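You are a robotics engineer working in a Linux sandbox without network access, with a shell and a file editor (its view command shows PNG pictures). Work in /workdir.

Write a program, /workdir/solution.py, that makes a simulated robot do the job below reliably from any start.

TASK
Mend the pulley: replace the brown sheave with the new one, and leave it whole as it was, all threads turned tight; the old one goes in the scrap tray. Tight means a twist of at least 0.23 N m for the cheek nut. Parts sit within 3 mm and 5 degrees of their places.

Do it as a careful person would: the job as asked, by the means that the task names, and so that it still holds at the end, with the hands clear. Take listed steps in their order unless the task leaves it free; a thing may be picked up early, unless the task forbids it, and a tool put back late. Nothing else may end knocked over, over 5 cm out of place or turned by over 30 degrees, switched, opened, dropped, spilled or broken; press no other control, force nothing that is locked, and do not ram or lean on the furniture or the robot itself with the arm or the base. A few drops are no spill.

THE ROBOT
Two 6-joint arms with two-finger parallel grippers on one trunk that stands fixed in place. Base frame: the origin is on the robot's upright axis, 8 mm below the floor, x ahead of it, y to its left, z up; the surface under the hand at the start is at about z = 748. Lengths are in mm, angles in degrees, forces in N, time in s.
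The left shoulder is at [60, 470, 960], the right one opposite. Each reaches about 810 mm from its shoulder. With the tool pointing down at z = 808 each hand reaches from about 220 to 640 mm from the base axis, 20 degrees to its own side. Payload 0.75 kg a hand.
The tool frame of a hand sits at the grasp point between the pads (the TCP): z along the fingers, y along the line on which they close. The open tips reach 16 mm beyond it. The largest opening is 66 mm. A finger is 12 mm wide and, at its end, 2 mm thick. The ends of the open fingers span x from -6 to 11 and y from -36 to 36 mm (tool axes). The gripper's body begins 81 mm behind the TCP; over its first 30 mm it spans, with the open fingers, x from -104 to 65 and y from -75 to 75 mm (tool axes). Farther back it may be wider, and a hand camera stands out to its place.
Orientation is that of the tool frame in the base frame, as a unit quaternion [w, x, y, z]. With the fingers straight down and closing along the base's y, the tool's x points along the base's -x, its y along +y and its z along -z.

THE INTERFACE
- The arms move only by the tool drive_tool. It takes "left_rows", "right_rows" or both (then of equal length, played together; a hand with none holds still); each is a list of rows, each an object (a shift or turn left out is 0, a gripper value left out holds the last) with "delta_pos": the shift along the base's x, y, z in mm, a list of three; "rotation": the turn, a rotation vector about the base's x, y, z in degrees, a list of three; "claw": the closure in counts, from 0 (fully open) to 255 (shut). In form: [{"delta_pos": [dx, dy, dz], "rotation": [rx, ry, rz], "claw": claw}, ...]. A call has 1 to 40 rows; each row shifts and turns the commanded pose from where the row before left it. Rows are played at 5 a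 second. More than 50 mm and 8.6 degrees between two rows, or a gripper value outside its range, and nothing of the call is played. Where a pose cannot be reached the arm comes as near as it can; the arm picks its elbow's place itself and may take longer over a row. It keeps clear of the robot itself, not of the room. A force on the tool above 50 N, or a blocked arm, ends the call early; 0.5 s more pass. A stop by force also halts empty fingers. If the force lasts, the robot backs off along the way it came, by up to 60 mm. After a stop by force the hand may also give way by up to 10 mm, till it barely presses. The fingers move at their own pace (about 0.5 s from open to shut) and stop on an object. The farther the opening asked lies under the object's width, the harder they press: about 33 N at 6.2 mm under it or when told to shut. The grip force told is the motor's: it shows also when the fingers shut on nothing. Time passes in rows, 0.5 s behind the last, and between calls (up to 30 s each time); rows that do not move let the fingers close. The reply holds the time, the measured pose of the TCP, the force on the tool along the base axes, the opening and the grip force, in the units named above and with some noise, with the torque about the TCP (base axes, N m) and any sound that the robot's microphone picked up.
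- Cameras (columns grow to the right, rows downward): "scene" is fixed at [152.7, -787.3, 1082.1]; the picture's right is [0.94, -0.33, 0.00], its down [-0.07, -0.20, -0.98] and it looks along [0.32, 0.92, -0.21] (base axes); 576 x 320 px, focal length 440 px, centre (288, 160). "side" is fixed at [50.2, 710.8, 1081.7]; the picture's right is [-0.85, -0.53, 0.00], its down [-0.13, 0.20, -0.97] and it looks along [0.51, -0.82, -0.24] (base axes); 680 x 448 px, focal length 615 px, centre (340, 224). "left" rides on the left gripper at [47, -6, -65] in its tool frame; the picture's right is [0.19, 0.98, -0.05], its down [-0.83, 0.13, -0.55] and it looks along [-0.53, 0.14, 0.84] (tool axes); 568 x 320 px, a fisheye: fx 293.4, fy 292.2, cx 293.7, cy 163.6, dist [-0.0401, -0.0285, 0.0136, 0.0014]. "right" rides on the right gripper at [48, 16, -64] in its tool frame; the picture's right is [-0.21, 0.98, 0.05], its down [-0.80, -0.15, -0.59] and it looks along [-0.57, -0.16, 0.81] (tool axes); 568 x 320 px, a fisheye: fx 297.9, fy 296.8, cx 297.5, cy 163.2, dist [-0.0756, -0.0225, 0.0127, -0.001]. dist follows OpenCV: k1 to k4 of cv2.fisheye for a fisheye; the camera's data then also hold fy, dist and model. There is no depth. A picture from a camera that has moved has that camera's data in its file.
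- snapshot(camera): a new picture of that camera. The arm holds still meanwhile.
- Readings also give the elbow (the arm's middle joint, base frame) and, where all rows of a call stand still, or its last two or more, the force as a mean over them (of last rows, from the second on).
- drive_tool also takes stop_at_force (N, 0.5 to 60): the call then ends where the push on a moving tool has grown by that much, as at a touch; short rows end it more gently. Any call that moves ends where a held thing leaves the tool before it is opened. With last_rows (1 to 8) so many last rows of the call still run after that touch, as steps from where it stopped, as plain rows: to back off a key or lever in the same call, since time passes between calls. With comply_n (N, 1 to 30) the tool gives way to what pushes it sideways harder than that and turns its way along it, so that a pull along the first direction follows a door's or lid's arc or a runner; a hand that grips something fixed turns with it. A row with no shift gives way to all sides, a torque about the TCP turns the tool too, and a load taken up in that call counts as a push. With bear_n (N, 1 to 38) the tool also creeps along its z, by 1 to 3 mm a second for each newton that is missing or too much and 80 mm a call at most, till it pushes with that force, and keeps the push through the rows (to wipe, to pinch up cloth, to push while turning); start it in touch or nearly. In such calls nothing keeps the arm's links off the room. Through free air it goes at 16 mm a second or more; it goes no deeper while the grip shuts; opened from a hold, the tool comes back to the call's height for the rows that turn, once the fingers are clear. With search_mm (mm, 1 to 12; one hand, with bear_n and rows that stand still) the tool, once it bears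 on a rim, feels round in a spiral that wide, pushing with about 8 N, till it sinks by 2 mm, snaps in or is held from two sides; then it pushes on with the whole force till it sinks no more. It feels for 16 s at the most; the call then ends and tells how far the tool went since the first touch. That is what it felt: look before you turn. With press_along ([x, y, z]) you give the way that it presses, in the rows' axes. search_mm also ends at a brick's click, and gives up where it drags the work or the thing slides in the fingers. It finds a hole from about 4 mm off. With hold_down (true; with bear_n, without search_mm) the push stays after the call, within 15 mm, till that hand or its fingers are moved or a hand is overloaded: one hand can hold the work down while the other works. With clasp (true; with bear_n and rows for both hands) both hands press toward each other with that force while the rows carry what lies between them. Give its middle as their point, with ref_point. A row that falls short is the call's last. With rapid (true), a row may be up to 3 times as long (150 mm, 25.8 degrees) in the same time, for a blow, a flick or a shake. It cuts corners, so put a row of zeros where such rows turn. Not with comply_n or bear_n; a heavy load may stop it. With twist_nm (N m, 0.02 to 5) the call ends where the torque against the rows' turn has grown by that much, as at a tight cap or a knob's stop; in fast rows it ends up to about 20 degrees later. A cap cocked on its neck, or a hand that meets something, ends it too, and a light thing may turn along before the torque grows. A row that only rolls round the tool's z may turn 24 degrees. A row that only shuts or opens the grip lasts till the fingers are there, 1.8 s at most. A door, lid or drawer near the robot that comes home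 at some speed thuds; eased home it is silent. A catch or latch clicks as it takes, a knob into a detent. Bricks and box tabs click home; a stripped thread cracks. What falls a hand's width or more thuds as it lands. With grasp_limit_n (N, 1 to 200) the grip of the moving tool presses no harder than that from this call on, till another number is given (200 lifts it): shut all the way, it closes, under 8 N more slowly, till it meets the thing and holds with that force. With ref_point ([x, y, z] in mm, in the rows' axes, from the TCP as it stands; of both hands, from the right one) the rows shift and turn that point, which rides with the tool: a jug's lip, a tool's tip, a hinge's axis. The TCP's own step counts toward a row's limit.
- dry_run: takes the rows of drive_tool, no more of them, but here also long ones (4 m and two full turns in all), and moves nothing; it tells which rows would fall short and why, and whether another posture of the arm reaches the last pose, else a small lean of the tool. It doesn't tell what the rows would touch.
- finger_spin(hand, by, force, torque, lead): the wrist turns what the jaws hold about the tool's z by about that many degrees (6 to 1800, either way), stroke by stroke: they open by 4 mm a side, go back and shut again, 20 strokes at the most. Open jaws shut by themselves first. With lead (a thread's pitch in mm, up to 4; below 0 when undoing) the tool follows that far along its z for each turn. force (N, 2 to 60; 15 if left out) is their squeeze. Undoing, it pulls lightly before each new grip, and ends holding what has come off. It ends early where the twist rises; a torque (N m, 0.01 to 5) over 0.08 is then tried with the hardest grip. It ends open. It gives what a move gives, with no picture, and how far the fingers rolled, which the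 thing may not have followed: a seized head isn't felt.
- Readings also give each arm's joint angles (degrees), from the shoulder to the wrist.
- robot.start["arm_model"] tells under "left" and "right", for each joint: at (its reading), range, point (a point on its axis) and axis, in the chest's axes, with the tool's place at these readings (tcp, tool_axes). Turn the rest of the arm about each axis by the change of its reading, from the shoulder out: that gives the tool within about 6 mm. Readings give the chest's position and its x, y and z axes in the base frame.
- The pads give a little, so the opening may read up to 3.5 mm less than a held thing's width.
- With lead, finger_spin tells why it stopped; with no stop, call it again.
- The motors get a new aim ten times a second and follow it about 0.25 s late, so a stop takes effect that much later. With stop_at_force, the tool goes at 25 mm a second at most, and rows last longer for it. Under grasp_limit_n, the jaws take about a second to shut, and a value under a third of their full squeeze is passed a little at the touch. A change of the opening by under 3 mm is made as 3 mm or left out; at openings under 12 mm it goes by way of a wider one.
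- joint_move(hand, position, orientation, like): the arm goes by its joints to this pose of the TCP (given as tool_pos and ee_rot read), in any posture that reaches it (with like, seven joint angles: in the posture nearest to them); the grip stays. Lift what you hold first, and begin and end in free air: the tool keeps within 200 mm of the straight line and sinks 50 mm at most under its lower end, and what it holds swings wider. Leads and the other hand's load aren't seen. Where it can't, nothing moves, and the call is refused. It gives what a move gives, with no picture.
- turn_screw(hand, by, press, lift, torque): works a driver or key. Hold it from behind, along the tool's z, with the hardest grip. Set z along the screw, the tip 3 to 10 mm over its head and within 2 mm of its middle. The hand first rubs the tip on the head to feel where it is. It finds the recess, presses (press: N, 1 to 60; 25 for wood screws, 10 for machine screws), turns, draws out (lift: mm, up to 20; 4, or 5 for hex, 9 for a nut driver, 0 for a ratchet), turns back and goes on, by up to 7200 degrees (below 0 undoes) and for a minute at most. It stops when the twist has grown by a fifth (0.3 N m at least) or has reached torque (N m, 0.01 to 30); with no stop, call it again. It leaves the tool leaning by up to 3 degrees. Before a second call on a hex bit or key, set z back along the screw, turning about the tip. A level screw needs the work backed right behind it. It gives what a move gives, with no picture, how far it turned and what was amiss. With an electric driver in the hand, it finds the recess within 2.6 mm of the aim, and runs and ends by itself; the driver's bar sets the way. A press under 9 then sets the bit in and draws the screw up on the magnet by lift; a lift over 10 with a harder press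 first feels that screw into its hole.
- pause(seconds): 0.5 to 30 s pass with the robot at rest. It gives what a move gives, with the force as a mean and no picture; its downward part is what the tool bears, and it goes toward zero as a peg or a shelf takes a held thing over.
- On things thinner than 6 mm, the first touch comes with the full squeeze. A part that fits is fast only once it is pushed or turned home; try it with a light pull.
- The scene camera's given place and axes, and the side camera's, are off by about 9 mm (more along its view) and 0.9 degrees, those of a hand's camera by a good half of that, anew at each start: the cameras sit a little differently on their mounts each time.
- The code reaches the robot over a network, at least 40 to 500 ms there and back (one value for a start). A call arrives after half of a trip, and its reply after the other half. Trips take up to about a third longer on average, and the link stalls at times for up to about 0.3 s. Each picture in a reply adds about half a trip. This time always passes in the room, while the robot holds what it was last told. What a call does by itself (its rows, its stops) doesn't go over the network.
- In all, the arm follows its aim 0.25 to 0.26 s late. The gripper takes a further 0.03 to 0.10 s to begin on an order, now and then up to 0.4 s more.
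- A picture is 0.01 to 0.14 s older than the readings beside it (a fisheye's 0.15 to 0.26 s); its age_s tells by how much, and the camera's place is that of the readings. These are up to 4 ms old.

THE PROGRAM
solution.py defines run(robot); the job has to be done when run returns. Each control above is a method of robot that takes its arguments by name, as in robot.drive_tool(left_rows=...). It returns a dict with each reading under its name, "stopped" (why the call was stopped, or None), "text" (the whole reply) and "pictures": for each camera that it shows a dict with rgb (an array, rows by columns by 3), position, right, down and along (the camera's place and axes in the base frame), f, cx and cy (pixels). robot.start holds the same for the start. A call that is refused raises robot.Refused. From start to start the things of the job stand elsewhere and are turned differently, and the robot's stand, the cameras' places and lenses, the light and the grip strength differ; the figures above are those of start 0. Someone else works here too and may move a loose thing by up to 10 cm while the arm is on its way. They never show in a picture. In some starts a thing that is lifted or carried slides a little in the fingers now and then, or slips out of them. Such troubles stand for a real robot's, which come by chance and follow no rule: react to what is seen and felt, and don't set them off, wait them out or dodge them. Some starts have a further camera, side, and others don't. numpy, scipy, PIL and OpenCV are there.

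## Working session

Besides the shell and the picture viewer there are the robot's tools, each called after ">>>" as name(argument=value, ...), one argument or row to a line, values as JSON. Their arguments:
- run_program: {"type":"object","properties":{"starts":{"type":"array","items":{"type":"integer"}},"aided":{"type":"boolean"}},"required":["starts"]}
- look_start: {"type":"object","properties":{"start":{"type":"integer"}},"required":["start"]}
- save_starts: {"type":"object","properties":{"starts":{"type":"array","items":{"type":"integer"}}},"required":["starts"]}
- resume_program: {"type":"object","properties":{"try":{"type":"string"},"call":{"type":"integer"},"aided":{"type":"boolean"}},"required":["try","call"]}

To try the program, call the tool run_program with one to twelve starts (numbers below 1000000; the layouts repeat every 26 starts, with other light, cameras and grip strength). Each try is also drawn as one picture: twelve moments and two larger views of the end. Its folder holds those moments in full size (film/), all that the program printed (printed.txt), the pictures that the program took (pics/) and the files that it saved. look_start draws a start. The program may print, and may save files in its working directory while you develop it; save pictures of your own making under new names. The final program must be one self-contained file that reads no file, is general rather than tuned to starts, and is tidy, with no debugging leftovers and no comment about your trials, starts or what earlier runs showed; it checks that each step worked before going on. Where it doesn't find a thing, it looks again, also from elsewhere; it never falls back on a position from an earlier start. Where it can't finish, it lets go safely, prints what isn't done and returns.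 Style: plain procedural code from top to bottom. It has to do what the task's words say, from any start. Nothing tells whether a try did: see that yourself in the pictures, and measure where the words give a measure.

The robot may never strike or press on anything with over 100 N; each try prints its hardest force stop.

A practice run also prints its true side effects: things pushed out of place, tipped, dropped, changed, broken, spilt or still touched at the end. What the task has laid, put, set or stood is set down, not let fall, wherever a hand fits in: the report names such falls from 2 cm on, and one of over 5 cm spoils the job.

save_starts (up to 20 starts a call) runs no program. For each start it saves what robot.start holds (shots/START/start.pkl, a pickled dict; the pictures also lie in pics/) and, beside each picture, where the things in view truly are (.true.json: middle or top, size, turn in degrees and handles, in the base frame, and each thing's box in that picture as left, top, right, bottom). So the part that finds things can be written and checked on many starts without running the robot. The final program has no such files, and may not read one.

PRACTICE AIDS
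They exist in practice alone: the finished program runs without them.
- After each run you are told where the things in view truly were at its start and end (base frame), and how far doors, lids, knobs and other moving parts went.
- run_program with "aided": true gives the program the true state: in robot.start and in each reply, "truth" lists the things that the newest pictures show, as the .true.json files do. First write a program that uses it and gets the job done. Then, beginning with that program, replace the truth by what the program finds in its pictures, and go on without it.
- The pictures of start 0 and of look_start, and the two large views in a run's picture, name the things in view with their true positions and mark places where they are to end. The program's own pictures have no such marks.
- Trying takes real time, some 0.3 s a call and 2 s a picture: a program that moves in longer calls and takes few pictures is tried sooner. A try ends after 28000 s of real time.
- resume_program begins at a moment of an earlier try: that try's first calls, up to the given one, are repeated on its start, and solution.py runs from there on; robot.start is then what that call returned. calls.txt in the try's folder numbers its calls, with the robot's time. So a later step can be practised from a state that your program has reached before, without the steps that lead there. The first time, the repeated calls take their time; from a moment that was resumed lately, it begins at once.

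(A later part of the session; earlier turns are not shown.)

>>> run_program(
  starts=[70,101,5,24,146,127,108,53,56,61],
  aided=true,
)

```text
start 70: the program ran to its end; ended at 622 s after 190 calls; force stops 0; side effects: none; picture: runs/020_start70/film.png
truly, at the start (base frame, mm): new sheave middle [494.0, 308.0, 752.0], turned 160.0 degrees; divider disc middle [503.0, 171.0, 786.0], turned -91.0 degrees; black sheave middle [503.0, 171.0, 800.0], turned -91.0 degrees; lifting eye middle [500.0, 62.0, 786.0], turned -91.0 degrees; upper cheek middle [502.0, 139.0, 819.0], turned -91.0 degrees; cheek nut middle [503.0, 171.0, 821.0], turned 24.0 degrees; cheek nut middle [501.0, 91.0, 822.0], turned -134.0 degrees; brown sheave middle [503.0, 171.0, 772.0], turned -91.0 degrees; pulley scrap top [571.0, -121.0, 746.0], turned 176.0 degrees; pulley parts board middle [456.0, 399.0, 742.0], turned -85.0 degrees; pulley frame middle [502.0, 139.0, 792.0], turned -91.0 degrees; pulley jig middle [502.0, 122.0, 748.0], turned -91.0 degrees; pulley spanner middle [463.0, -150.0, 755.0], turned -79.0 degrees; pulley parts board middle [532.0, -138.0, 743.0], turned -79.0 degrees; scrap tray middle [571.0, -121.0, 757.0], turned 176.0 degrees
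truly, at the end (base frame, mm): new sheave middle [494.0, 308.0, 752.0], turned 160.0 degrees; divider disc middle [503.0, 171.0, 786.0], turned -91.0 degrees; black sheave middle [503.0, 171.0, 800.0], turned -91.0 degrees; lifting eye middle [502.0, 61.0, 786.0], turned -88.0 degrees; upper cheek middle [503.0, 138.0, 819.0], turned -91.0 degrees; cheek nut middle [503.0, 171.0, 828.0], turned 57.0 degrees; cheek nut middle [501.0, 91.0, 828.0], turned 169.0 degrees; brown sheave middle [503.0, 171.0, 772.0], turned -91.0 degrees; pulley scrap top [571.0, -121.0, 746.0], turned 176.0 degrees; pulley frame middle [502.0, 138.0, 792.0], turned -91.0 degrees; pulley jig middle [502.0, 121.0, 748.0], turned -91.0 degrees; pulley parts board middle [456.0, 399.0, 742.0], turned -85.0 degrees; pulley spanner middle [463.0, -150.0, 755.0], turned -79.0 degrees; leaflet middle [794.0, 77.0, 866.0], turned -86.0 degrees; scrap tray middle [571.0, -121.0, 757.0], turned 176.0 degrees; pulley parts board middle [532.0, -138.0, 743.0], turned -79.0 degrees

start 101: the program ran to its end; ended at 582 s after 224 calls; force stops 0; side effects: none; picture: runs/020_start101/film.png
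truly, at the start (base frame, mm): new sheave middle [344.0, 214.0, 759.0], turned 145.0 degrees; divider disc middle [473.0, 76.0, 793.0], turned -80.0 degrees; black sheave middle [473.0, 76.0, 807.0], turned -80.0 degrees; lifting eye middle [492.0, -32.0, 793.0], turned -80.0 degrees; upper cheek middle [479.0, 44.0, 826.0], turned -80.0 degrees; cheek nut middle [473.0, 76.0, 828.0], turned -57.0 degrees; cheek nut middle [487.0, -3.0, 826.0], turned -80.0 degrees; brown sheave middle [473.0, 76.0, 779.0], turned -80.0 degrees; pulley scrap top [472.0, -245.0, 753.0], turned 103.0 degrees; pulley spanner middle [367.0, -235.0, 762.0], turned -105.0 degrees; pulley parts board middle [435.0, -252.0, 750.0], turned -105.0 degrees; scrap tray middle [472.0, -245.0, 764.0], turned 103.0 degrees; pulley frame middle [479.0, 44.0, 799.0], turned -80.0 degrees; pulley jig middle [482.0, 27.0, 755.0], turned -80.0 degrees; pulley parts board middle [476.0, 310.0, 749.0], turned -91.0 degrees
truly, at the end (base frame, mm): new sheave middle [344.0, 214.0, 759.0], turned 145.0 degrees; divider disc middle [475.0, 75.0, 793.0], turned -80.0 degrees; black sheave middle [475.0, 75.0, 807.0], turned -80.0 degrees; lifting eye middle [494.0, -33.0, 793.0], turned -79.0 degrees; upper cheek middle [480.0, 43.0, 826.0], turned -80.0 degrees; cheek nut middle [475.0, 75.0, 835.0], turned -109.0 degrees; cheek nut middle [488.0, -4.0, 835.0], turned -74.0 degrees; brown sheave middle [475.0, 75.0, 779.0], turned -80.0 degrees; pulley scrap top [472.0, -245.0, 753.0], turned 103.0 degrees; pulley frame middle [480.0, 43.0, 799.0], turned -80.0 degrees; pulley jig middle [482.0, 26.0, 755.0], turned -80.0 degrees; pulley spanner middle [367.0, -235.0, 762.0], turned -105.0 degrees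; pulley parts board middle [476.0, 310.0, 749.0], turned -91.0 degrees; pulley parts board middle [435.0, -252.0, 750.0], turned -105.0 degrees; scrap tray middle [472.0, -245.0, 764.0], turned 103.0 degrees; leaflet middle [768.0, -8.0, 873.0], turned -86.0 degrees

start 5: the program ran to its end; ended at 539 s after 221 calls; force stops 0; side effects: none; picture: runs/020_start5/film.png
truly, at the start (base frame, mm): new sheave middle [455.0, 226.0, 752.0], turned 171.0 degrees; divider disc middle [491.0, 104.0, 786.0], turned -89.0 degrees; black sheave middle [491.0, 104.0, 800.0], turned -89.0 degrees; lifting eye middle [492.0, -6.0, 786.0], turned -89.0 degrees; upper cheek middle [491.0, 71.0, 818.0], turned -89.0 degrees; cheek nut middle [491.0, 104.0, 819.0], turned -89.0 degrees; cheek nut middle [492.0, 24.0, 819.0], turned -89.0 degrees; brown sheave middle [491.0, 104.0, 772.0], turned -89.0 degrees; pulley scrap top [482.0, -192.0, 746.0], turned 76.0 degrees; pulley spanner middle [380.0, -194.0, 754.0], turned -96.0 degrees; scrap tray middle [482.0, -192.0, 757.0], turned 76.0 degrees; pulley parts board middle [450.0, -201.0, 742.0], turned -96.0 degrees; pulley frame middle [491.0, 71.0, 792.0], turned -89.0 degrees; pulley parts board middle [487.0, 324.0, 741.0], turned -100.0 degrees; pulley jig middle [492.0, 54.0, 747.0], turned -89.0 degrees
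truly, at the end (base frame, mm): new sheave middle [455.0, 226.0, 752.0], turned 171.0 degrees; divider disc middle [491.0, 104.0, 786.0], turned -89.0 degrees; black sheave middle [491.0, 104.0, 800.0], turned -89.0 degrees; lifting eye middle [492.0, -5.0, 786.0], turned -92.0 degrees; upper cheek middle [492.0, 72.0, 818.0], turned -89.0 degrees; cheek nut middle [491.0, 105.0, 828.0], turned 110.0 degrees; cheek nut middle [493.0, 24.0, 828.0], turned 13.0 degrees; brown sheave middle [491.0, 104.0, 772.0], turned -89.0 degrees; pulley scrap top [482.0, -192.0, 746.0], turned 76.0 degrees; pulley frame middle [492.0, 72.0, 792.0], turned -89.0 degrees; pulley jig middle [492.0, 54.0, 747.0], turned -89.0 degrees; pulley parts board middle [487.0, 324.0, 741.0], turned -100.0 degrees; pulley spanner middle [380.0, -194.0, 754.0], turned -96.0 degrees; leaflet middle [758.0, -25.0, 865.0], turned -96.0 degrees; pulley parts board middle [450.0, -201.0, 742.0], turned -96.0 degrees; scrap tray middle [482.0, -192.0, 757.0], turned 76.0 degrees

start 24: the program ran to its end; ended at 531 s after 176 calls; force stops 0; side effects: none; picture: runs/020_start24/film.png
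truly, at the start (base frame, mm): new sheave middle [316.0, 215.0, 763.0], turned -35.0 degrees; divider disc middle [488.0, 131.0, 801.0], turned -94.0 degrees; black sheave middle [488.0, 131.0, 815.0], turned -94.0 degrees; lifting eye middle [480.0, 22.0, 801.0], turned -94.0 degrees; upper cheek middle [486.0, 99.0, 833.0], turned -94.0 degrees; cheek nut middle [488.0, 131.0, 835.0], turned 92.0 degrees; cheek nut middle [482.0, 51.0, 837.0], turned -144.0 degrees; brown sheave middle [488.0, 131.0, 787.0], turned -94.0 degrees; pulley scrap top [578.0, -199.0, 761.0], turned -110.0 degrees; pulley frame middle [486.0, 99.0, 807.0], turned -94.0 degrees; pulley jig middle [485.0, 82.0, 762.0], turned -94.0 degrees; pulley spanner middle [468.0, -201.0, 770.0], turned -78.0 degrees; pulley parts board middle [460.0, 365.0, 756.0], turned -90.0 degrees; pulley parts board middle [536.0, -186.0, 757.0], turned -78.0 degrees; scrap tray middle [578.0, -199.0, 772.0], turned -110.0 degrees
truly, at the end (base frame, mm): new sheave middle [316.0, 215.0, 763.0], turned -35.0 degrees; divider disc middle [489.0, 131.0, 801.0], turned -94.0 degrees; black sheave middle [489.0, 131.0, 815.0], turned -94.0 degrees; lifting eye middle [480.0, 22.0, 801.0], turned -96.0 degrees; upper cheek middle [486.0, 99.0, 833.0], turned -94.0 degrees; cheek nut middle [489.0, 131.0, 843.0], turned 52.0 degrees; cheek nut middle [521.0, 5.0, 780.0], turned 56.0 degrees; brown sheave middle [489.0, 131.0, 787.0], turned -94.0 degrees; pulley scrap top [578.0, -199.0, 761.0], turned -110.0 degrees; pulley frame middle [486.0, 99.0, 807.0], turned -94.0 degrees; pulley jig middle [485.0, 81.0, 762.0], turned -94.0 degrees; pulley parts board middle [460.0, 365.0, 756.0], turned -90.0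 degrees; pulley spanner middle [468.0, -201.0, 770.0], turned -78.0 degrees; leaflet middle [811.0, 104.0, 881.0], turned -72.0 degrees; pulley parts board middle [536.0, -186.0, 757.0], turned -78.0 degrees; scrap tray middle [578.0, -199.0, 772.0], turned -110.0 degrees

start 146: the program ran to its end; ended at 565 s after 220 calls; force stops 0; side effects: none; picture: runs/020_start146/film.png
truly, at the start (base frame, mm): new sheave middle [336.0, 300.0, 754.0], turned 110.0 degrees; divider disc middle [482.0, 96.0, 788.0], turned -86.0 degrees; black sheave middle [482.0, 96.0, 802.0], turned -86.0 degrees; lifting eye middle [490.0, -13.0, 788.0], turned -86.0 degrees; upper cheek middle [484.0, 64.0, 820.0], turned -86.0 degrees; cheek nut middle [482.0, 96.0, 822.0], turned -94.0 degrees; cheek nut middle [488.0, 16.0, 821.0], turned -86.0 degrees; brown sheave middle [482.0, 96.0, 774.0], turned -86.0 degrees; pulley scrap top [529.0, -229.0, 748.0], turned -68.0 degrees; pulley spanner middle [424.0, -224.0, 757.0], turned -81.0 degrees; pulley frame middle [484.0, 64.0, 794.0], turned -86.0 degrees; pulley jig middle [486.0, 47.0, 749.0], turned -86.0 degrees; pulley parts board middle [494.0, -213.0, 744.0], turned -81.0 degrees; scrap tray middle [529.0, -229.0, 759.0], turned -68.0 degrees; pulley parts board middle [433.0, 341.0, 743.0], turned -90.0 degrees; leaflet middle [720.0, 176.0, 868.0], turned -87.0 degrees
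truly, at the end (base frame, mm): new sheave middle [336.0, 300.0, 754.0], turned 110.0 degrees; divider disc middle [482.0, 96.0, 788.0], turned -86.0 degrees; black sheave middle [482.0, 96.0, 802.0], turned -86.0 degrees; lifting eye middle [489.0, -14.0, 788.0], turned -89.0 degrees; upper cheek middle [484.0, 63.0, 820.0], turned -85.0 degrees; cheek nut middle [482.0, 95.0, 830.0], turned -12.0 degrees; cheek nut middle [488.0, 16.0, 830.0], turned -48.0 degrees; brown sheave middle [482.0, 96.0, 774.0], turned -86.0 degrees; pulley scrap top [529.0, -229.0, 748.0], turned -68.0 degrees; pulley frame middle [484.0, 63.0, 794.0], turned -85.0 degrees; pulley jig middle [486.0, 47.0, 749.0], turned -86.0 degrees; leaflet middle [720.0, 176.0, 868.0], turned -87.0 degrees; pulley spanner middle [424.0, -224.0, 757.0], turned -81.0 degrees; pulley parts board middle [433.0, 341.0, 743.0], turned -90.0 degrees; pulley parts board middle [494.0, -213.0, 744.0], turned -81.0 degrees; scrap tray middle [529.0, -229.0, 759.0], turned -68.0 degrees

start 127: the program ran to its end; ended at 619 s after 228 calls; force stops 0; side effects: none; picture: runs/020_start127/film.png
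truly, at the start (base frame, mm): new sheave middle [344.0, 214.0, 759.0], turned 145.0 degrees; divider disc middle [473.0, 76.0, 793.0], turned -80.0 degrees; black sheave middle [473.0, 76.0, 807.0], turned -80.0 degrees; lifting eye middle [492.0, -32.0, 793.0], turned -80.0 degrees; upper cheek middle [479.0, 44.0, 826.0], turned -80.0 degrees; cheek nut middle [473.0, 76.0, 828.0], turned -57.0 degrees; cheek nut middle [487.0, -3.0, 826.0], turned -80.0 degrees; brown sheave middle [473.0, 76.0, 779.0], turned -80.0 degrees; pulley scrap top [472.0, -245.0, 753.0], turned 103.0 degrees; pulley spanner middle [367.0, -235.0, 762.0], turned -105.0 degrees; pulley frame middle [479.0, 44.0, 799.0], turned -80.0 degrees; pulley jig middle [482.0, 27.0, 755.0], turned -80.0 degrees; pulley parts board middle [435.0, -252.0, 750.0], turned -105.0 degrees; scrap tray middle [472.0, -245.0, 764.0], turned 103.0 degrees; pulley parts board middle [476.0, 310.0, 749.0], turned -91.0 degrees
truly, at the end (base frame, mm): new sheave middle [344.0, 214.0, 759.0], turned 145.0 degrees; divider disc middle [475.0, 76.0, 793.0], turned -80.0 degrees; black sheave middle [475.0, 76.0, 807.0], turned -80.0 degrees; lifting eye middle [494.0, -32.0, 793.0], turned -78.0 degrees; upper cheek middle [480.0, 44.0, 826.0], turned -80.0 degrees; cheek nut middle [474.0, 76.0, 835.0], turned -135.0 degrees; cheek nut middle [488.0, -3.0, 835.0], turned 106.0 degrees; brown sheave middle [475.0, 76.0, 779.0], turned -80.0 degrees; pulley scrap top [472.0, -245.0, 753.0], turned 103.0 degrees; pulley frame middle [480.0, 44.0, 799.0], turned -80.0 degrees; pulley jig middle [482.0, 27.0, 755.0], turned -80.0 degrees; pulley spanner middle [367.0, -235.0, 762.0], turned -105.0 degrees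; pulley parts board middle [476.0, 310.0, 749.0], turned -91.0 degrees; pulley parts board middle [435.0, -252.0, 750.0], turned -105.0 degrees; scrap tray middle [472.0, -245.0, 764.0], turned 103.0 degrees; leaflet middle [768.0, -8.0, 873.0], turned -86.0 degrees

start 108: the program ran to its end; ended at 571 s after 168 calls; force stops 0; side effects: none; picture: runs/020_start108/film.png
truly, at the start (base frame, mm): new sheave middle [327.0, 193.0, 751.0], turned -148.0 degrees; divider disc middle [427.0, -40.0, 785.0], turned -76.0 degrees; black sheave middle [427.0, -40.0, 799.0], turned -76.0 degrees; lifting eye middle [454.0, -146.0, 785.0], turned -76.0 degrees; upper cheek middle [435.0, -72.0, 817.0], turned -76.0 degrees; cheek nut middle [427.0, -40.0, 818.0], turned -76.0 degrees; cheek nut middle [447.0, -118.0, 818.0], turned -76.0 degrees; brown sheave middle [427.0, -40.0, 771.0], turned -76.0 degrees; pulley scrap top [493.0, -366.0, 745.0], turned 174.0 degrees; pulley frame middle [435.0, -72.0, 791.0], turned -76.0 degrees; pulley parts board middle [442.0, 198.0, 740.0], turned -88.0 degrees; pulley jig middle [439.0, -88.0, 746.0], turned -76.0 degrees; pulley spanner middle [369.0, -357.0, 753.0], turned -96.0 degrees; pulley parts board middle [439.0, -365.0, 741.0], turned -96.0 degrees; scrap tray middle [493.0, -366.0, 756.0], turned 174.0 degrees
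truly, at the end (base frame, mm): new sheave middle [327.0, 193.0, 751.0], turned -148.0 degrees; divider disc middle [426.0, -39.0, 785.0], turned -75.0 degrees; black sheave middle [426.0, -39.0, 799.0], turned -74.0 degrees; lifting eye middle [456.0, -145.0, 784.0], turned -70.0 degrees; upper cheek middle [434.0, -71.0, 817.0], turned -75.0 degrees; cheek nut middle [425.0, -40.0, 827.0], turned -162.0 degrees; cheek nut middle [446.0, -117.0, 827.0], turned -121.0 degrees; brown sheave middle [426.0, -40.0, 771.0], turned -75.0 degrees; pulley scrap top [493.0, -366.0, 745.0], turned 174.0 degrees; pulley frame middle [434.0, -71.0, 791.0], turned -75.0 degrees; pulley jig middle [439.0, -88.0, 746.0], turned -75.0 degrees; pulley parts board middle [442.0, 198.0, 740.0], turned -88.0 degrees; leaflet middle [727.0, -163.0, 864.0], turned -85.0 degrees; green work t-shirt middle [442.0, 470.0, 773.0], its own corners (two of the hem, then the upper outer ends) [[307.0, 514.0, 733.0], [443.0, 488.0, 733.0], [356.0, 393.0, 734.0], [373.0, 548.0, 733.0]], the middle of its top edge [582.0, 460.0, 741.0], 13% lying open; pulley spanner middle [369.0, -357.0, 753.0], turned -96.0 degrees; pulley parts board middle [439.0, -365.0, 741.0], turned -96.0 degrees

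start 53: the program ran to its end; ended at 558 s after 195 calls; force stops 0; side effects: none; picture: runs/020_start53/film.png
truly, at the start (base frame, mm): new sheave middle [322.0, 237.0, 766.0], turned -140.0 degrees; divider disc middle [441.0, 37.0, 800.0], turned -71.0 degrees; black sheave middle [441.0, 37.0, 814.0], turned -71.0 degrees; lifting eye middle [477.0, -67.0, 800.0], turned -71.0 degrees; upper cheek middle [452.0, 6.0, 832.0], turned -71.0 degrees; cheek nut middle [441.0, 37.0, 833.0], turned -71.0 degrees; cheek nut middle [467.0, -39.0, 833.0], turned -71.0 degrees; brown sheave middle [441.0, 37.0, 786.0], turned -71.0 degrees; pulley scrap top [462.0, -272.0, 760.0], turned 20.0 degrees; pulley frame middle [452.0, 6.0, 806.0], turned -71.0 degrees; pulley spanner middle [360.0, -306.0, 768.0], turned -84.0 degrees; scrap tray middle [462.0, -272.0, 771.0], turned 20.0 degrees; pulley parts board middle [438.0, 251.0, 755.0], turned -87.0 degrees; pulley jig middle [458.0, -10.0, 761.0], turned -71.0 degrees; pulley parts board middle [430.0, -299.0, 756.0], turned -84.0 degrees
truly, at the end (base frame, mm): new sheave middle [322.0, 237.0, 766.0], turned -140.0 degrees; divider disc middle [443.0, 36.0, 800.0], turned -72.0 degrees; black sheave middle [443.0, 36.0, 814.0], turned -72.0 degrees; lifting eye middle [478.0, -67.0, 800.0], turned -72.0 degrees; upper cheek middle [453.0, 6.0, 832.0], turned -72.0 degrees; cheek nut middle [451.0, 55.0, 837.0], turned -99.0 degrees; cheek nut middle [469.0, -40.0, 842.0], turned -104.0 degrees; brown sheave middle [443.0, 36.0, 786.0], turned -72.0 degrees; pulley scrap top [462.0, -272.0, 760.0], turned 20.0 degrees; pulley frame middle [453.0, 6.0, 806.0], turned -71.0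 degrees; pulley jig middle [458.0, -10.0, 761.0], turned -71.0 degrees; pulley parts board middle [438.0, 251.0, 755.0], turned -87.0 degrees; pulley spanner middle [360.0, -306.0, 768.0], turned -84.0 degrees; leaflet middle [734.0, 39.0, 879.0], turned -87.0 degrees; pulley parts board middle [430.0, -299.0, 756.0], turned -84.0 degrees; scrap tray middle [462.0, -272.0, 771.0], turned 20.0 degrees

start 56: the program ran to its end; ended at 489 s after 159 calls; force stops 0; side effects: none; picture: runs/020_start56/film.png
truly, at the start (base frame, mm): new sheave middle [327.0, 193.0, 751.0], turned -148.0 degrees; divider disc middle [427.0, -40.0, 785.0], turned -76.0 degrees; black sheave middle [427.0, -40.0, 799.0], turned -76.0 degrees; lifting eye middle [454.0, -146.0, 785.0], turned -76.0 degrees; upper cheek middle [435.0, -72.0, 817.0], turned -76.0 degrees; cheek nut middle [427.0, -40.0, 818.0], turned -76.0 degrees; cheek nut middle [447.0, -118.0, 818.0], turned -76.0 degrees; brown sheave middle [427.0, -40.0, 771.0], turned -76.0 degrees; pulley scrap top [493.0, -366.0, 745.0], turned 174.0 degrees; pulley frame middle [435.0, -72.0, 791.0], turned -76.0 degrees; pulley parts board middle [442.0, 198.0, 740.0], turned -88.0 degrees; pulley spanner middle [369.0, -357.0, 753.0], turned -96.0 degrees; pulley jig middle [439.0, -88.0, 746.0], turned -76.0 degrees; pulley parts board middle [439.0, -365.0, 741.0], turned -96.0 degrees; scrap tray middle [493.0, -366.0, 756.0], turned 174.0 degrees; leaflet middle [727.0, -163.0, 864.0], turned -85.0 degrees
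truly, at the end (base frame, mm): new sheave middle [327.0, 193.0, 751.0], turned -148.0 degrees; divider disc middle [427.0, -40.0, 785.0], turned -74.0 degrees; black sheave middle [427.0, -40.0, 799.0], turned -74.0 degrees; lifting eye middle [457.0, -146.0, 784.0], turned -71.0 degrees; upper cheek middle [435.0, -72.0, 817.0], turned -75.0 degrees; cheek nut middle [427.0, -40.0, 827.0], turned 163.0 degrees; cheek nut middle [448.0, -118.0, 827.0], turned -107.0 degrees; brown sheave middle [427.0, -40.0, 771.0], turned -74.0 degrees; pulley scrap top [493.0, -366.0, 745.0], turned 174.0 degrees; pulley frame middle [435.0, -72.0, 791.0], turned -75.0 degrees; pulley jig middle [439.0, -88.0, 746.0], turned -76.0 degrees; pulley parts board middle [442.0, 198.0, 740.0], turned -88.0 degrees; leaflet middle [727.0, -163.0, 864.0], turned -85.0 degrees; pulley spanner middle [369.0, -357.0, 753.0], turned -96.0 degrees; pulley parts board middle [439.0, -365.0, 741.0], turned -96.0 degrees; scrap tray middle [493.0, -366.0, 756.0], turned 174.0 degrees

start 61: the program ran to its end; ended at 520 s after 177 calls; force stops 0; side effects: none; picture: runs/020_start61/film.png
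truly, at the start (base frame, mm): new sheave middle [408.0, 307.0, 755.0], turned 120.0 degrees; divider disc middle [466.0, 103.0, 789.0], turned -104.0 degrees; black sheave middle [466.0, 103.0, 803.0], turned -104.0 degrees; lifting eye middle [440.0, -4.0, 789.0], turned -104.0 degrees; upper cheek middle [459.0, 71.0, 821.0], turned -104.0 degrees; cheek nut middle [466.0, 103.0, 824.0], turned 121.0 degrees; cheek nut middle [447.0, 25.0, 822.0], turned -104.0 degrees; brown sheave middle [466.0, 103.0, 775.0], turned -104.0 degrees; pulley scrap top [485.0, -223.0, 749.0], turned -56.0 degrees; pulley parts board middle [466.0, 327.0, 744.0], turned -88.0 degrees; pulley spanner middle [376.0, -230.0, 758.0], turned -92.0 degrees; pulley frame middle [459.0, 71.0, 795.0], turned -104.0 degrees; pulley jig middle [455.0, 54.0, 750.0], turned -104.0 degrees; scrap tray middle [485.0, -223.0, 760.0], turned -56.0 degrees; pulley parts board middle [446.0, -232.0, 745.0], turned -92.0 degrees; green work t-shirt middle [432.0, 595.0, 777.0], its own corners (two of the hem, then the upper outer ends) [[295.0, 633.0, 738.0], [432.0, 613.0, 737.0], [350.0, 515.0, 739.0], [359.0, 671.0, 737.0]], the middle of its top edge [572.0, 592.0, 745.0], 13% lying open
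truly, at the end (base frame, mm): new sheave middle [408.0, 307.0, 755.0], turned 120.0 degrees; divider disc middle [468.0, 102.0, 789.0], turned -103.0 degrees; black sheave middle [468.0, 102.0, 803.0], turned -103.0 degrees; lifting eye middle [440.0, -4.0, 789.0], turned -106.0 degrees; upper cheek middle [459.0, 71.0, 821.0], turned -103.0 degrees; cheek nut middle [468.0, 102.0, 831.0], turned -73.0 degrees; cheek nut middle [448.0, 25.0, 831.0], turned 101.0 degrees; brown sheave middle [468.0, 102.0, 775.0], turned -103.0 degrees; pulley scrap top [485.0, -223.0, 749.0], turned -56.0 degrees; pulley frame middle [460.0, 71.0, 795.0], turned -104.0 degrees; pulley jig middle [455.0, 54.0, 750.0], turned -104.0 degrees; pulley spanner middle [376.0, -230.0, 758.0], turned -92.0 degrees; pulley parts board middle [466.0, 327.0, 744.0], turned -88.0 degrees; pulley parts board middle [446.0, -232.0, 745.0], turned -92.0 degrees; scrap tray middle [485.0, -223.0, 760.0], turned -56.0 degrees; leaflet middle [788.0, -52.0, 869.0], turned -100.0 degrees
```

```bash
cd /workdir && cat > dev/g8.py <<'E'
import glob,re,sys,numpy as np,collections
np.set_printoptions(precision=1,suppress=True,linewidth=200)
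D=collections.defaultdict(list)
for f in sorted(glob.glob(f'/workdir/runs/{sys.argv[1]}_*/out.txt')):
    for l in open(f):
        m=re.match(r'\[(\d+)\] free (\S+) (\S+) (\S+) (\S+) (\S+) \[(.*?)\] \[(.*?)\]',l)
        if m:
            a,b=[np.array(x.split(),float) for x in (m[7],m[8])]
            D[m[2],m[3],m[4]].append([float(m[6]),a[2],b[2],b[2]-a[2],np.hypot(*a[:2]),np.hypot(*b[:2])])
            if not 16<float(m[6])<17.2: print(f.split('/')[-2],l.strip())
for k in sorted(D):
    a=np.array(D[k]);print(k,len(a),'z0',np.percentile(a[:,1],[0,50,100]),'z1',np.percentile(a[:,2],[0,50,90,100]),'dz',np.percentile(a[:,3],[0,50,90,100]),'xy0',np.percentile(a[:,4],[50,100]),'xy1',np.percentile(a[:,5],[50,90,100]))
E
python3 dev/g8.py 020; grep -h 'calibrated' runs/020_*/out.txt | cut -c1-170; grep -h '\] nut' runs/020_*/out.txt | awk '{printf "%s %s %s; ", $(NF-3), $(NF-2), $(NF-1)}'
```

```text
020_start101 [209] free 240 0 False 17.66 15.7 [-0.7 -0.3 -0.3] [ 2.5 6.8 -0.2]
020_start101 [211] free 240 0 False 18.66 18.6 [1.5 0.2 0.6] [-0.8 -0.3 2.5]
020_start101 [213] free 240 0 False 19.66 18.7 [-0.9 -0.8 0.4] [-1. 0.1 1.4]
020_start101 [217] free 240 0 True 21.66 18.6 [-0.2 -0.1 0.8] [-1. -0.5 2.3]
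020_start101 [219] free 240 0 True 22.66 15.5 [-0.6 -0.3 -0.2] [3.8 6.5 1.5]
020_start108 [90] free 240 0 False 19.89 18.3 [0.2 0.2 0.2] [ 3.8 -2.7 0.4]
020_start108 [92] free 240 0 True 20.89 18.0 [ 0.4 -0.3 0.1] [ 1.7 -1.5 0.4]
020_start108 [94] free 240 0 True 21.89 18.0 [ 0.4 -0.4 -0.8] [ 1.5 -0.9 0.1]
020_start108 [96] free 240 0 True 22.89 17.7 [-0.4 0.1 -0.9] [ 1.8 -1. 0.7]
020_start24 [103] free 120 0 False 14.45 14.6 [-0.6 0.2 -0.9] [-0.9 -1.3 0.4]
020_start53 [182] free 240 0 False 19.97 14.5 [ 0.1 -1.2 1.4] [ 0.5 -1.4 0.1]
020_start56 [146] free 240 0 False 18.15 18.8 [-0.9 -0.2 -0.5] [-1.9 -0.5 -1.1]
020_start56 [148] free 240 0 False 19.15 18.8 [-1.2 -0.4 -0.4] [-2.1 -0.8 0.7]
020_start56 [150] free 240 0 True 20.15 18.8 [-1. -0.1 -0.1] [-0.4 -0.5 0.2]
020_start56 [152] free 240 0 True 21.15 18.8 [-0. -0.3 0.4] [-0.4 -0.1 0.2]
020_start56 [154] free 240 0 True 22.15 18.5 [-0.8 0.2 -0.2] [-0.4 -0.5 -0.1]
('120', '0', 'False') 15 z0 [-1.   0.4  2.4] z1 [0.1 1.5 2.1 3.5] dz [-0.4  0.6  2.1  3.2] xy0 [0.6 1.6] xy1 [1.1 1.8 2.2]
('120', '0', 'True') 12 z0 [-0.4  0.3  1.5] z1 [0.1 0.8 1.5 2.4] dz [0.  0.5 1.  2.7] xy0 [0.8 2.4] xy1 [1.3 1.9 1.9]
('120', '2', 'False') 20 z0 [-3.3  0.1  1.8] z1 [-3.8  0.2  1.4  1.7] dz [-0.5  0.3  0.6  1.2] xy0 [0.5 2. ] xy1 [1.2 1.9 2.5]
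('120', '2', 'True') 20 z0 [-1.2 -0.1  2.9] z1 [-0.9  0.4  2.1  2.7] dz [-0.8  0.3  0.6  1. ] xy0 [0.8 1.8] xy1 [1.6 2.  2.6]
('240', '0', 'False') 33 z0 [-1.3 -0.4  1.4] z1 [-1.1  0.1  2.2  4.3] dz [-1.3  0.5  1.9  3.6] xy0 [0.8 1.9] xy1 [1.  2.4 7.2]
('240', '0', 'True') 30 z0 [-1.3 -0.2  0.8] z1 [-1.6  0.   1.1  2.4] dz [-0.5  0.1  1.5  3.3] xy0 [0.6 1.6] xy1 [0.9 2.3 7.5]
('240', '2', 'False') 44 z0 [-1.7 -0.5  0.6] z1 [-1.7 -0.5  0.4  1. ] dz [-1.6  0.   0.5  0.6] xy0 [0.7 1.8] xy1 [1.1 1.9 2.9]
('240', '2', 'True') 44 z0 [-1.2 -0.3  0.8] z1 [-1.8 -0.2  0.5  1. ] dz [-1.   0.1  0.3  0.5] xy0 [0.8 1.7] xy1 [1.1 1.8 2.8]
('60', '0', 'False') 12 z0 [-1.9  0.1  2.5] z1 [-0.8  0.6  1.   2.7] dz [-0.7  0.4  0.8  1.9] xy0 [0.6 1.3] xy1 [0.3 0.9 1.2]
('60', '0', 'True') 12 z0 [-1.1  0.1  0.9] z1 [-1.4  0.5  0.9  1.5] dz [-0.5  0.3  0.7  0.8] xy0 [0.6 1.2] xy1 [0.5 0.8 2.3]
('60', '2', 'False') 16 z0 [-0.8  0.1  0.9] z1 [-1.4 -0.1  0.8  1.6] dz [-1.5 -0.   0.6  0.7] xy0 [0.7 1.5] xy1 [0.6 1.2 1.3]
('60', '2', 'True') 16 z0 [-1.  -0.2  1.1] z1 [-1.   0.1  0.7  1.6] dz [-0.5  0.2  0.5  0.5] xy0 [0.7 1.6] xy1 [0.5 0.7 0.9]
[44] calibrated 18 0.95 [483.05 71.91 824.76] -80.65 [-1.2 -0.3 -0.7 3.9 -1.1 1.9 8.2 1.7 -4.5 0.3 -0.8 0.1] [ 0.6 -0.1 -0.1 -3.1 -1.7 -3.4 2.3 -1.4 -7.2 -0.1 0.1 0.3]
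[43] calibrated 18 0.92 [427.89 -43.67 815.29] -75.37 [-1.5 -0.1 -0.2 4.2 0.2 -1.2 -4.2 1.5 12.4 0. 0. -0.4] [ 1.7 0.2 0.1 -6. -0.9 1.4 -4.2 -0.7 -4.7 0.2 -0.4 0.4]
[44] calibrated 18 0.94 [482.69 71.45 826.57] -80.01 [ -1.2 -0.5 -0.7 4. -1.1 2.4 -10.9 2.4 7.6 0.2 -0.3 0. ] [ 0.6 -0.3 0.1 -3.1 -1.8 -4.1 2.8 1.4 3.8 -0.6 0.2 0.2]
[44] calibrated 18 0.96 [482.42 99.71 821.02] -85.65 [-0.8 -0.4 -0. 0.4 1.5 2.2 -1.9 -2.1 1.2 -0.1 -0.1 -0.1] [ 0.2 0.1 -0.8 0.1 0.5 -0.5 -1. 0.9 -3.1 -0.1 -0.3 -0.1]
[44] calibrated 18 0.92 [496.04 129.55 833.78] -94.15 [-0.3 -0.2 -0.6 0.7 -0.9 0.7 -0.4 0.7 -3.3 -0.1 -0.9 -0.2] [ 2.1 0.1 -0.1 -6.6 -2.3 -4.1 6. 2.2 -11.5 -0. 0.2 -0.3]
[44] calibrated 18 0.91 [499.92 105.89 815.78] -88.84 [-0.9 -0.1 -0.4 1.4 -0.8 2.6 -0.3 -3.3 -2. -0.7 -0.1 0.1] [-1.7 -0.7 0.5 5.1 -1.5 -0.4 7.1 -1.5 -7.7 0. -0.5 -0.1]
[43] calibrated 18 0.95 [444.76 38.15 830.59] -70.67 [-0.7 -0. -0.4 0.7 0.8 -2.4 8.1 3.1 -2.2 -0.4 -0.2 -0.3] [ 0.1 -0.5 0.3 0.5 -1.4 3.1 1.8 4.4 -6.7 -0.2 0.2 -0.5]
[43] calibrated 18 0.91 [428.01 -45.05 818.14] -75.8 [-1.5 -0.4 -0.2 4.3 0.2 -1.8 -5.4 -2.3 2. 0.3 -0. 0.2] [ 1.7 0.1 -0. -6. -0.4 1.8 0.4 -2.8 -2.4 -0. -0.4 -0. ]
[44] calibrated 18 0.92 [461.3 99.29 820.85] -103.63 [ 1.3 -0.2 0.2 -2.5 0.1 -0.4 5.6 -1.7 -7.1 0.2 -0.4 -0.3] [ 2.1 0.2 -0.2 -7.1 2.1 0.3 -3.1 4.2 0.6 0.2 -0.1 -0.3]
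[56] calibrated 18 0.93 [505.03 172.33 817.76] -90.7 [ 0.4 -0.4 0.1 -1.3 -0.6 0.4 11.9 -4.5 -6.2 -0.5 0.2 -0.1] [ 0.6 -0.1 0.3 -1.6 -1.2 -5.4 -6.6 -2. 7.3 -0.1 -0.5 -0.1]
-50 (0.54 -0.37; 50 (0.92 -0.49; -50 (0.36 -1.32; 50 (0.9 7.89; -50 (0.92 2.66; -50 (0.87 9.3; -50 (0.92 0.89; -50 (0.87 10.48; -50 (0.82 0.44; 50 (0.92 0.34; -50 (0.62 8.6; 50 (0.64 7.83; 0 (0.54 -1.53; 100 (0.64 9.27; -100 (0.9 10.52; -50 (0.85 -0.0; 50 (0.85 -0.44; -50 (0.46 8.95; 50 (0.77 7.85; -50 (0.92 2.61; -50 (0.87 10.04; -50 (0.82 0.32; 50 (0.77 0.06; -50 (0.69 9.31; 50 (0.69 8.83; -50 (0.85 1.55; 50 (0.72 1.19; -50 (0.82 10.42; 50 (0.92 10.17; -50 (0.79 2.95; 50 (0.49 8.65; -50 (0.56 -2.49; 50 (0.46 -3.06; 0 (0.46 -2.97; 100 (0.41 13.58; -100 (0.38 5.56; -50 (0.85 0.83; 50 (0.51 0.72; -50 (0.92 9.05; -50 (0.82 0.08; 50 (0.33 -0.88; -50 (0.87 9.64; -50 (0.92 -0.27; -50 (0.9 8.21; -50 (0.79 0.39; 50 (0.92 -0.34; -50 (0.79 9.55; 50 (0.77 8.6; -50 (0.92 -0.03; -50 (0.33 -2.3; 50 (0.36 -0.64; 0 (0.36 -2.83; 100 (0.49 12.45; -100 (0.51 11.62; -50 (0.92 0.63; -50 (0.92 9.36; -50 (0.9 0.15; -50 (0.92 9.38; -50 (0.92 0.35; -50 (0.85 9.82; 50 (0.51 -1.07; -50 (0.92 2.39; -50 (0.85 9.45; 50 (0.92 10.93; -50 (0.72 2.59; 50 (0.36 0.85; -50 (0.85 8.32; 50 (0.44 -0.27; -50 (0.92 1.1; -50 (0.9 8.75; 
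```

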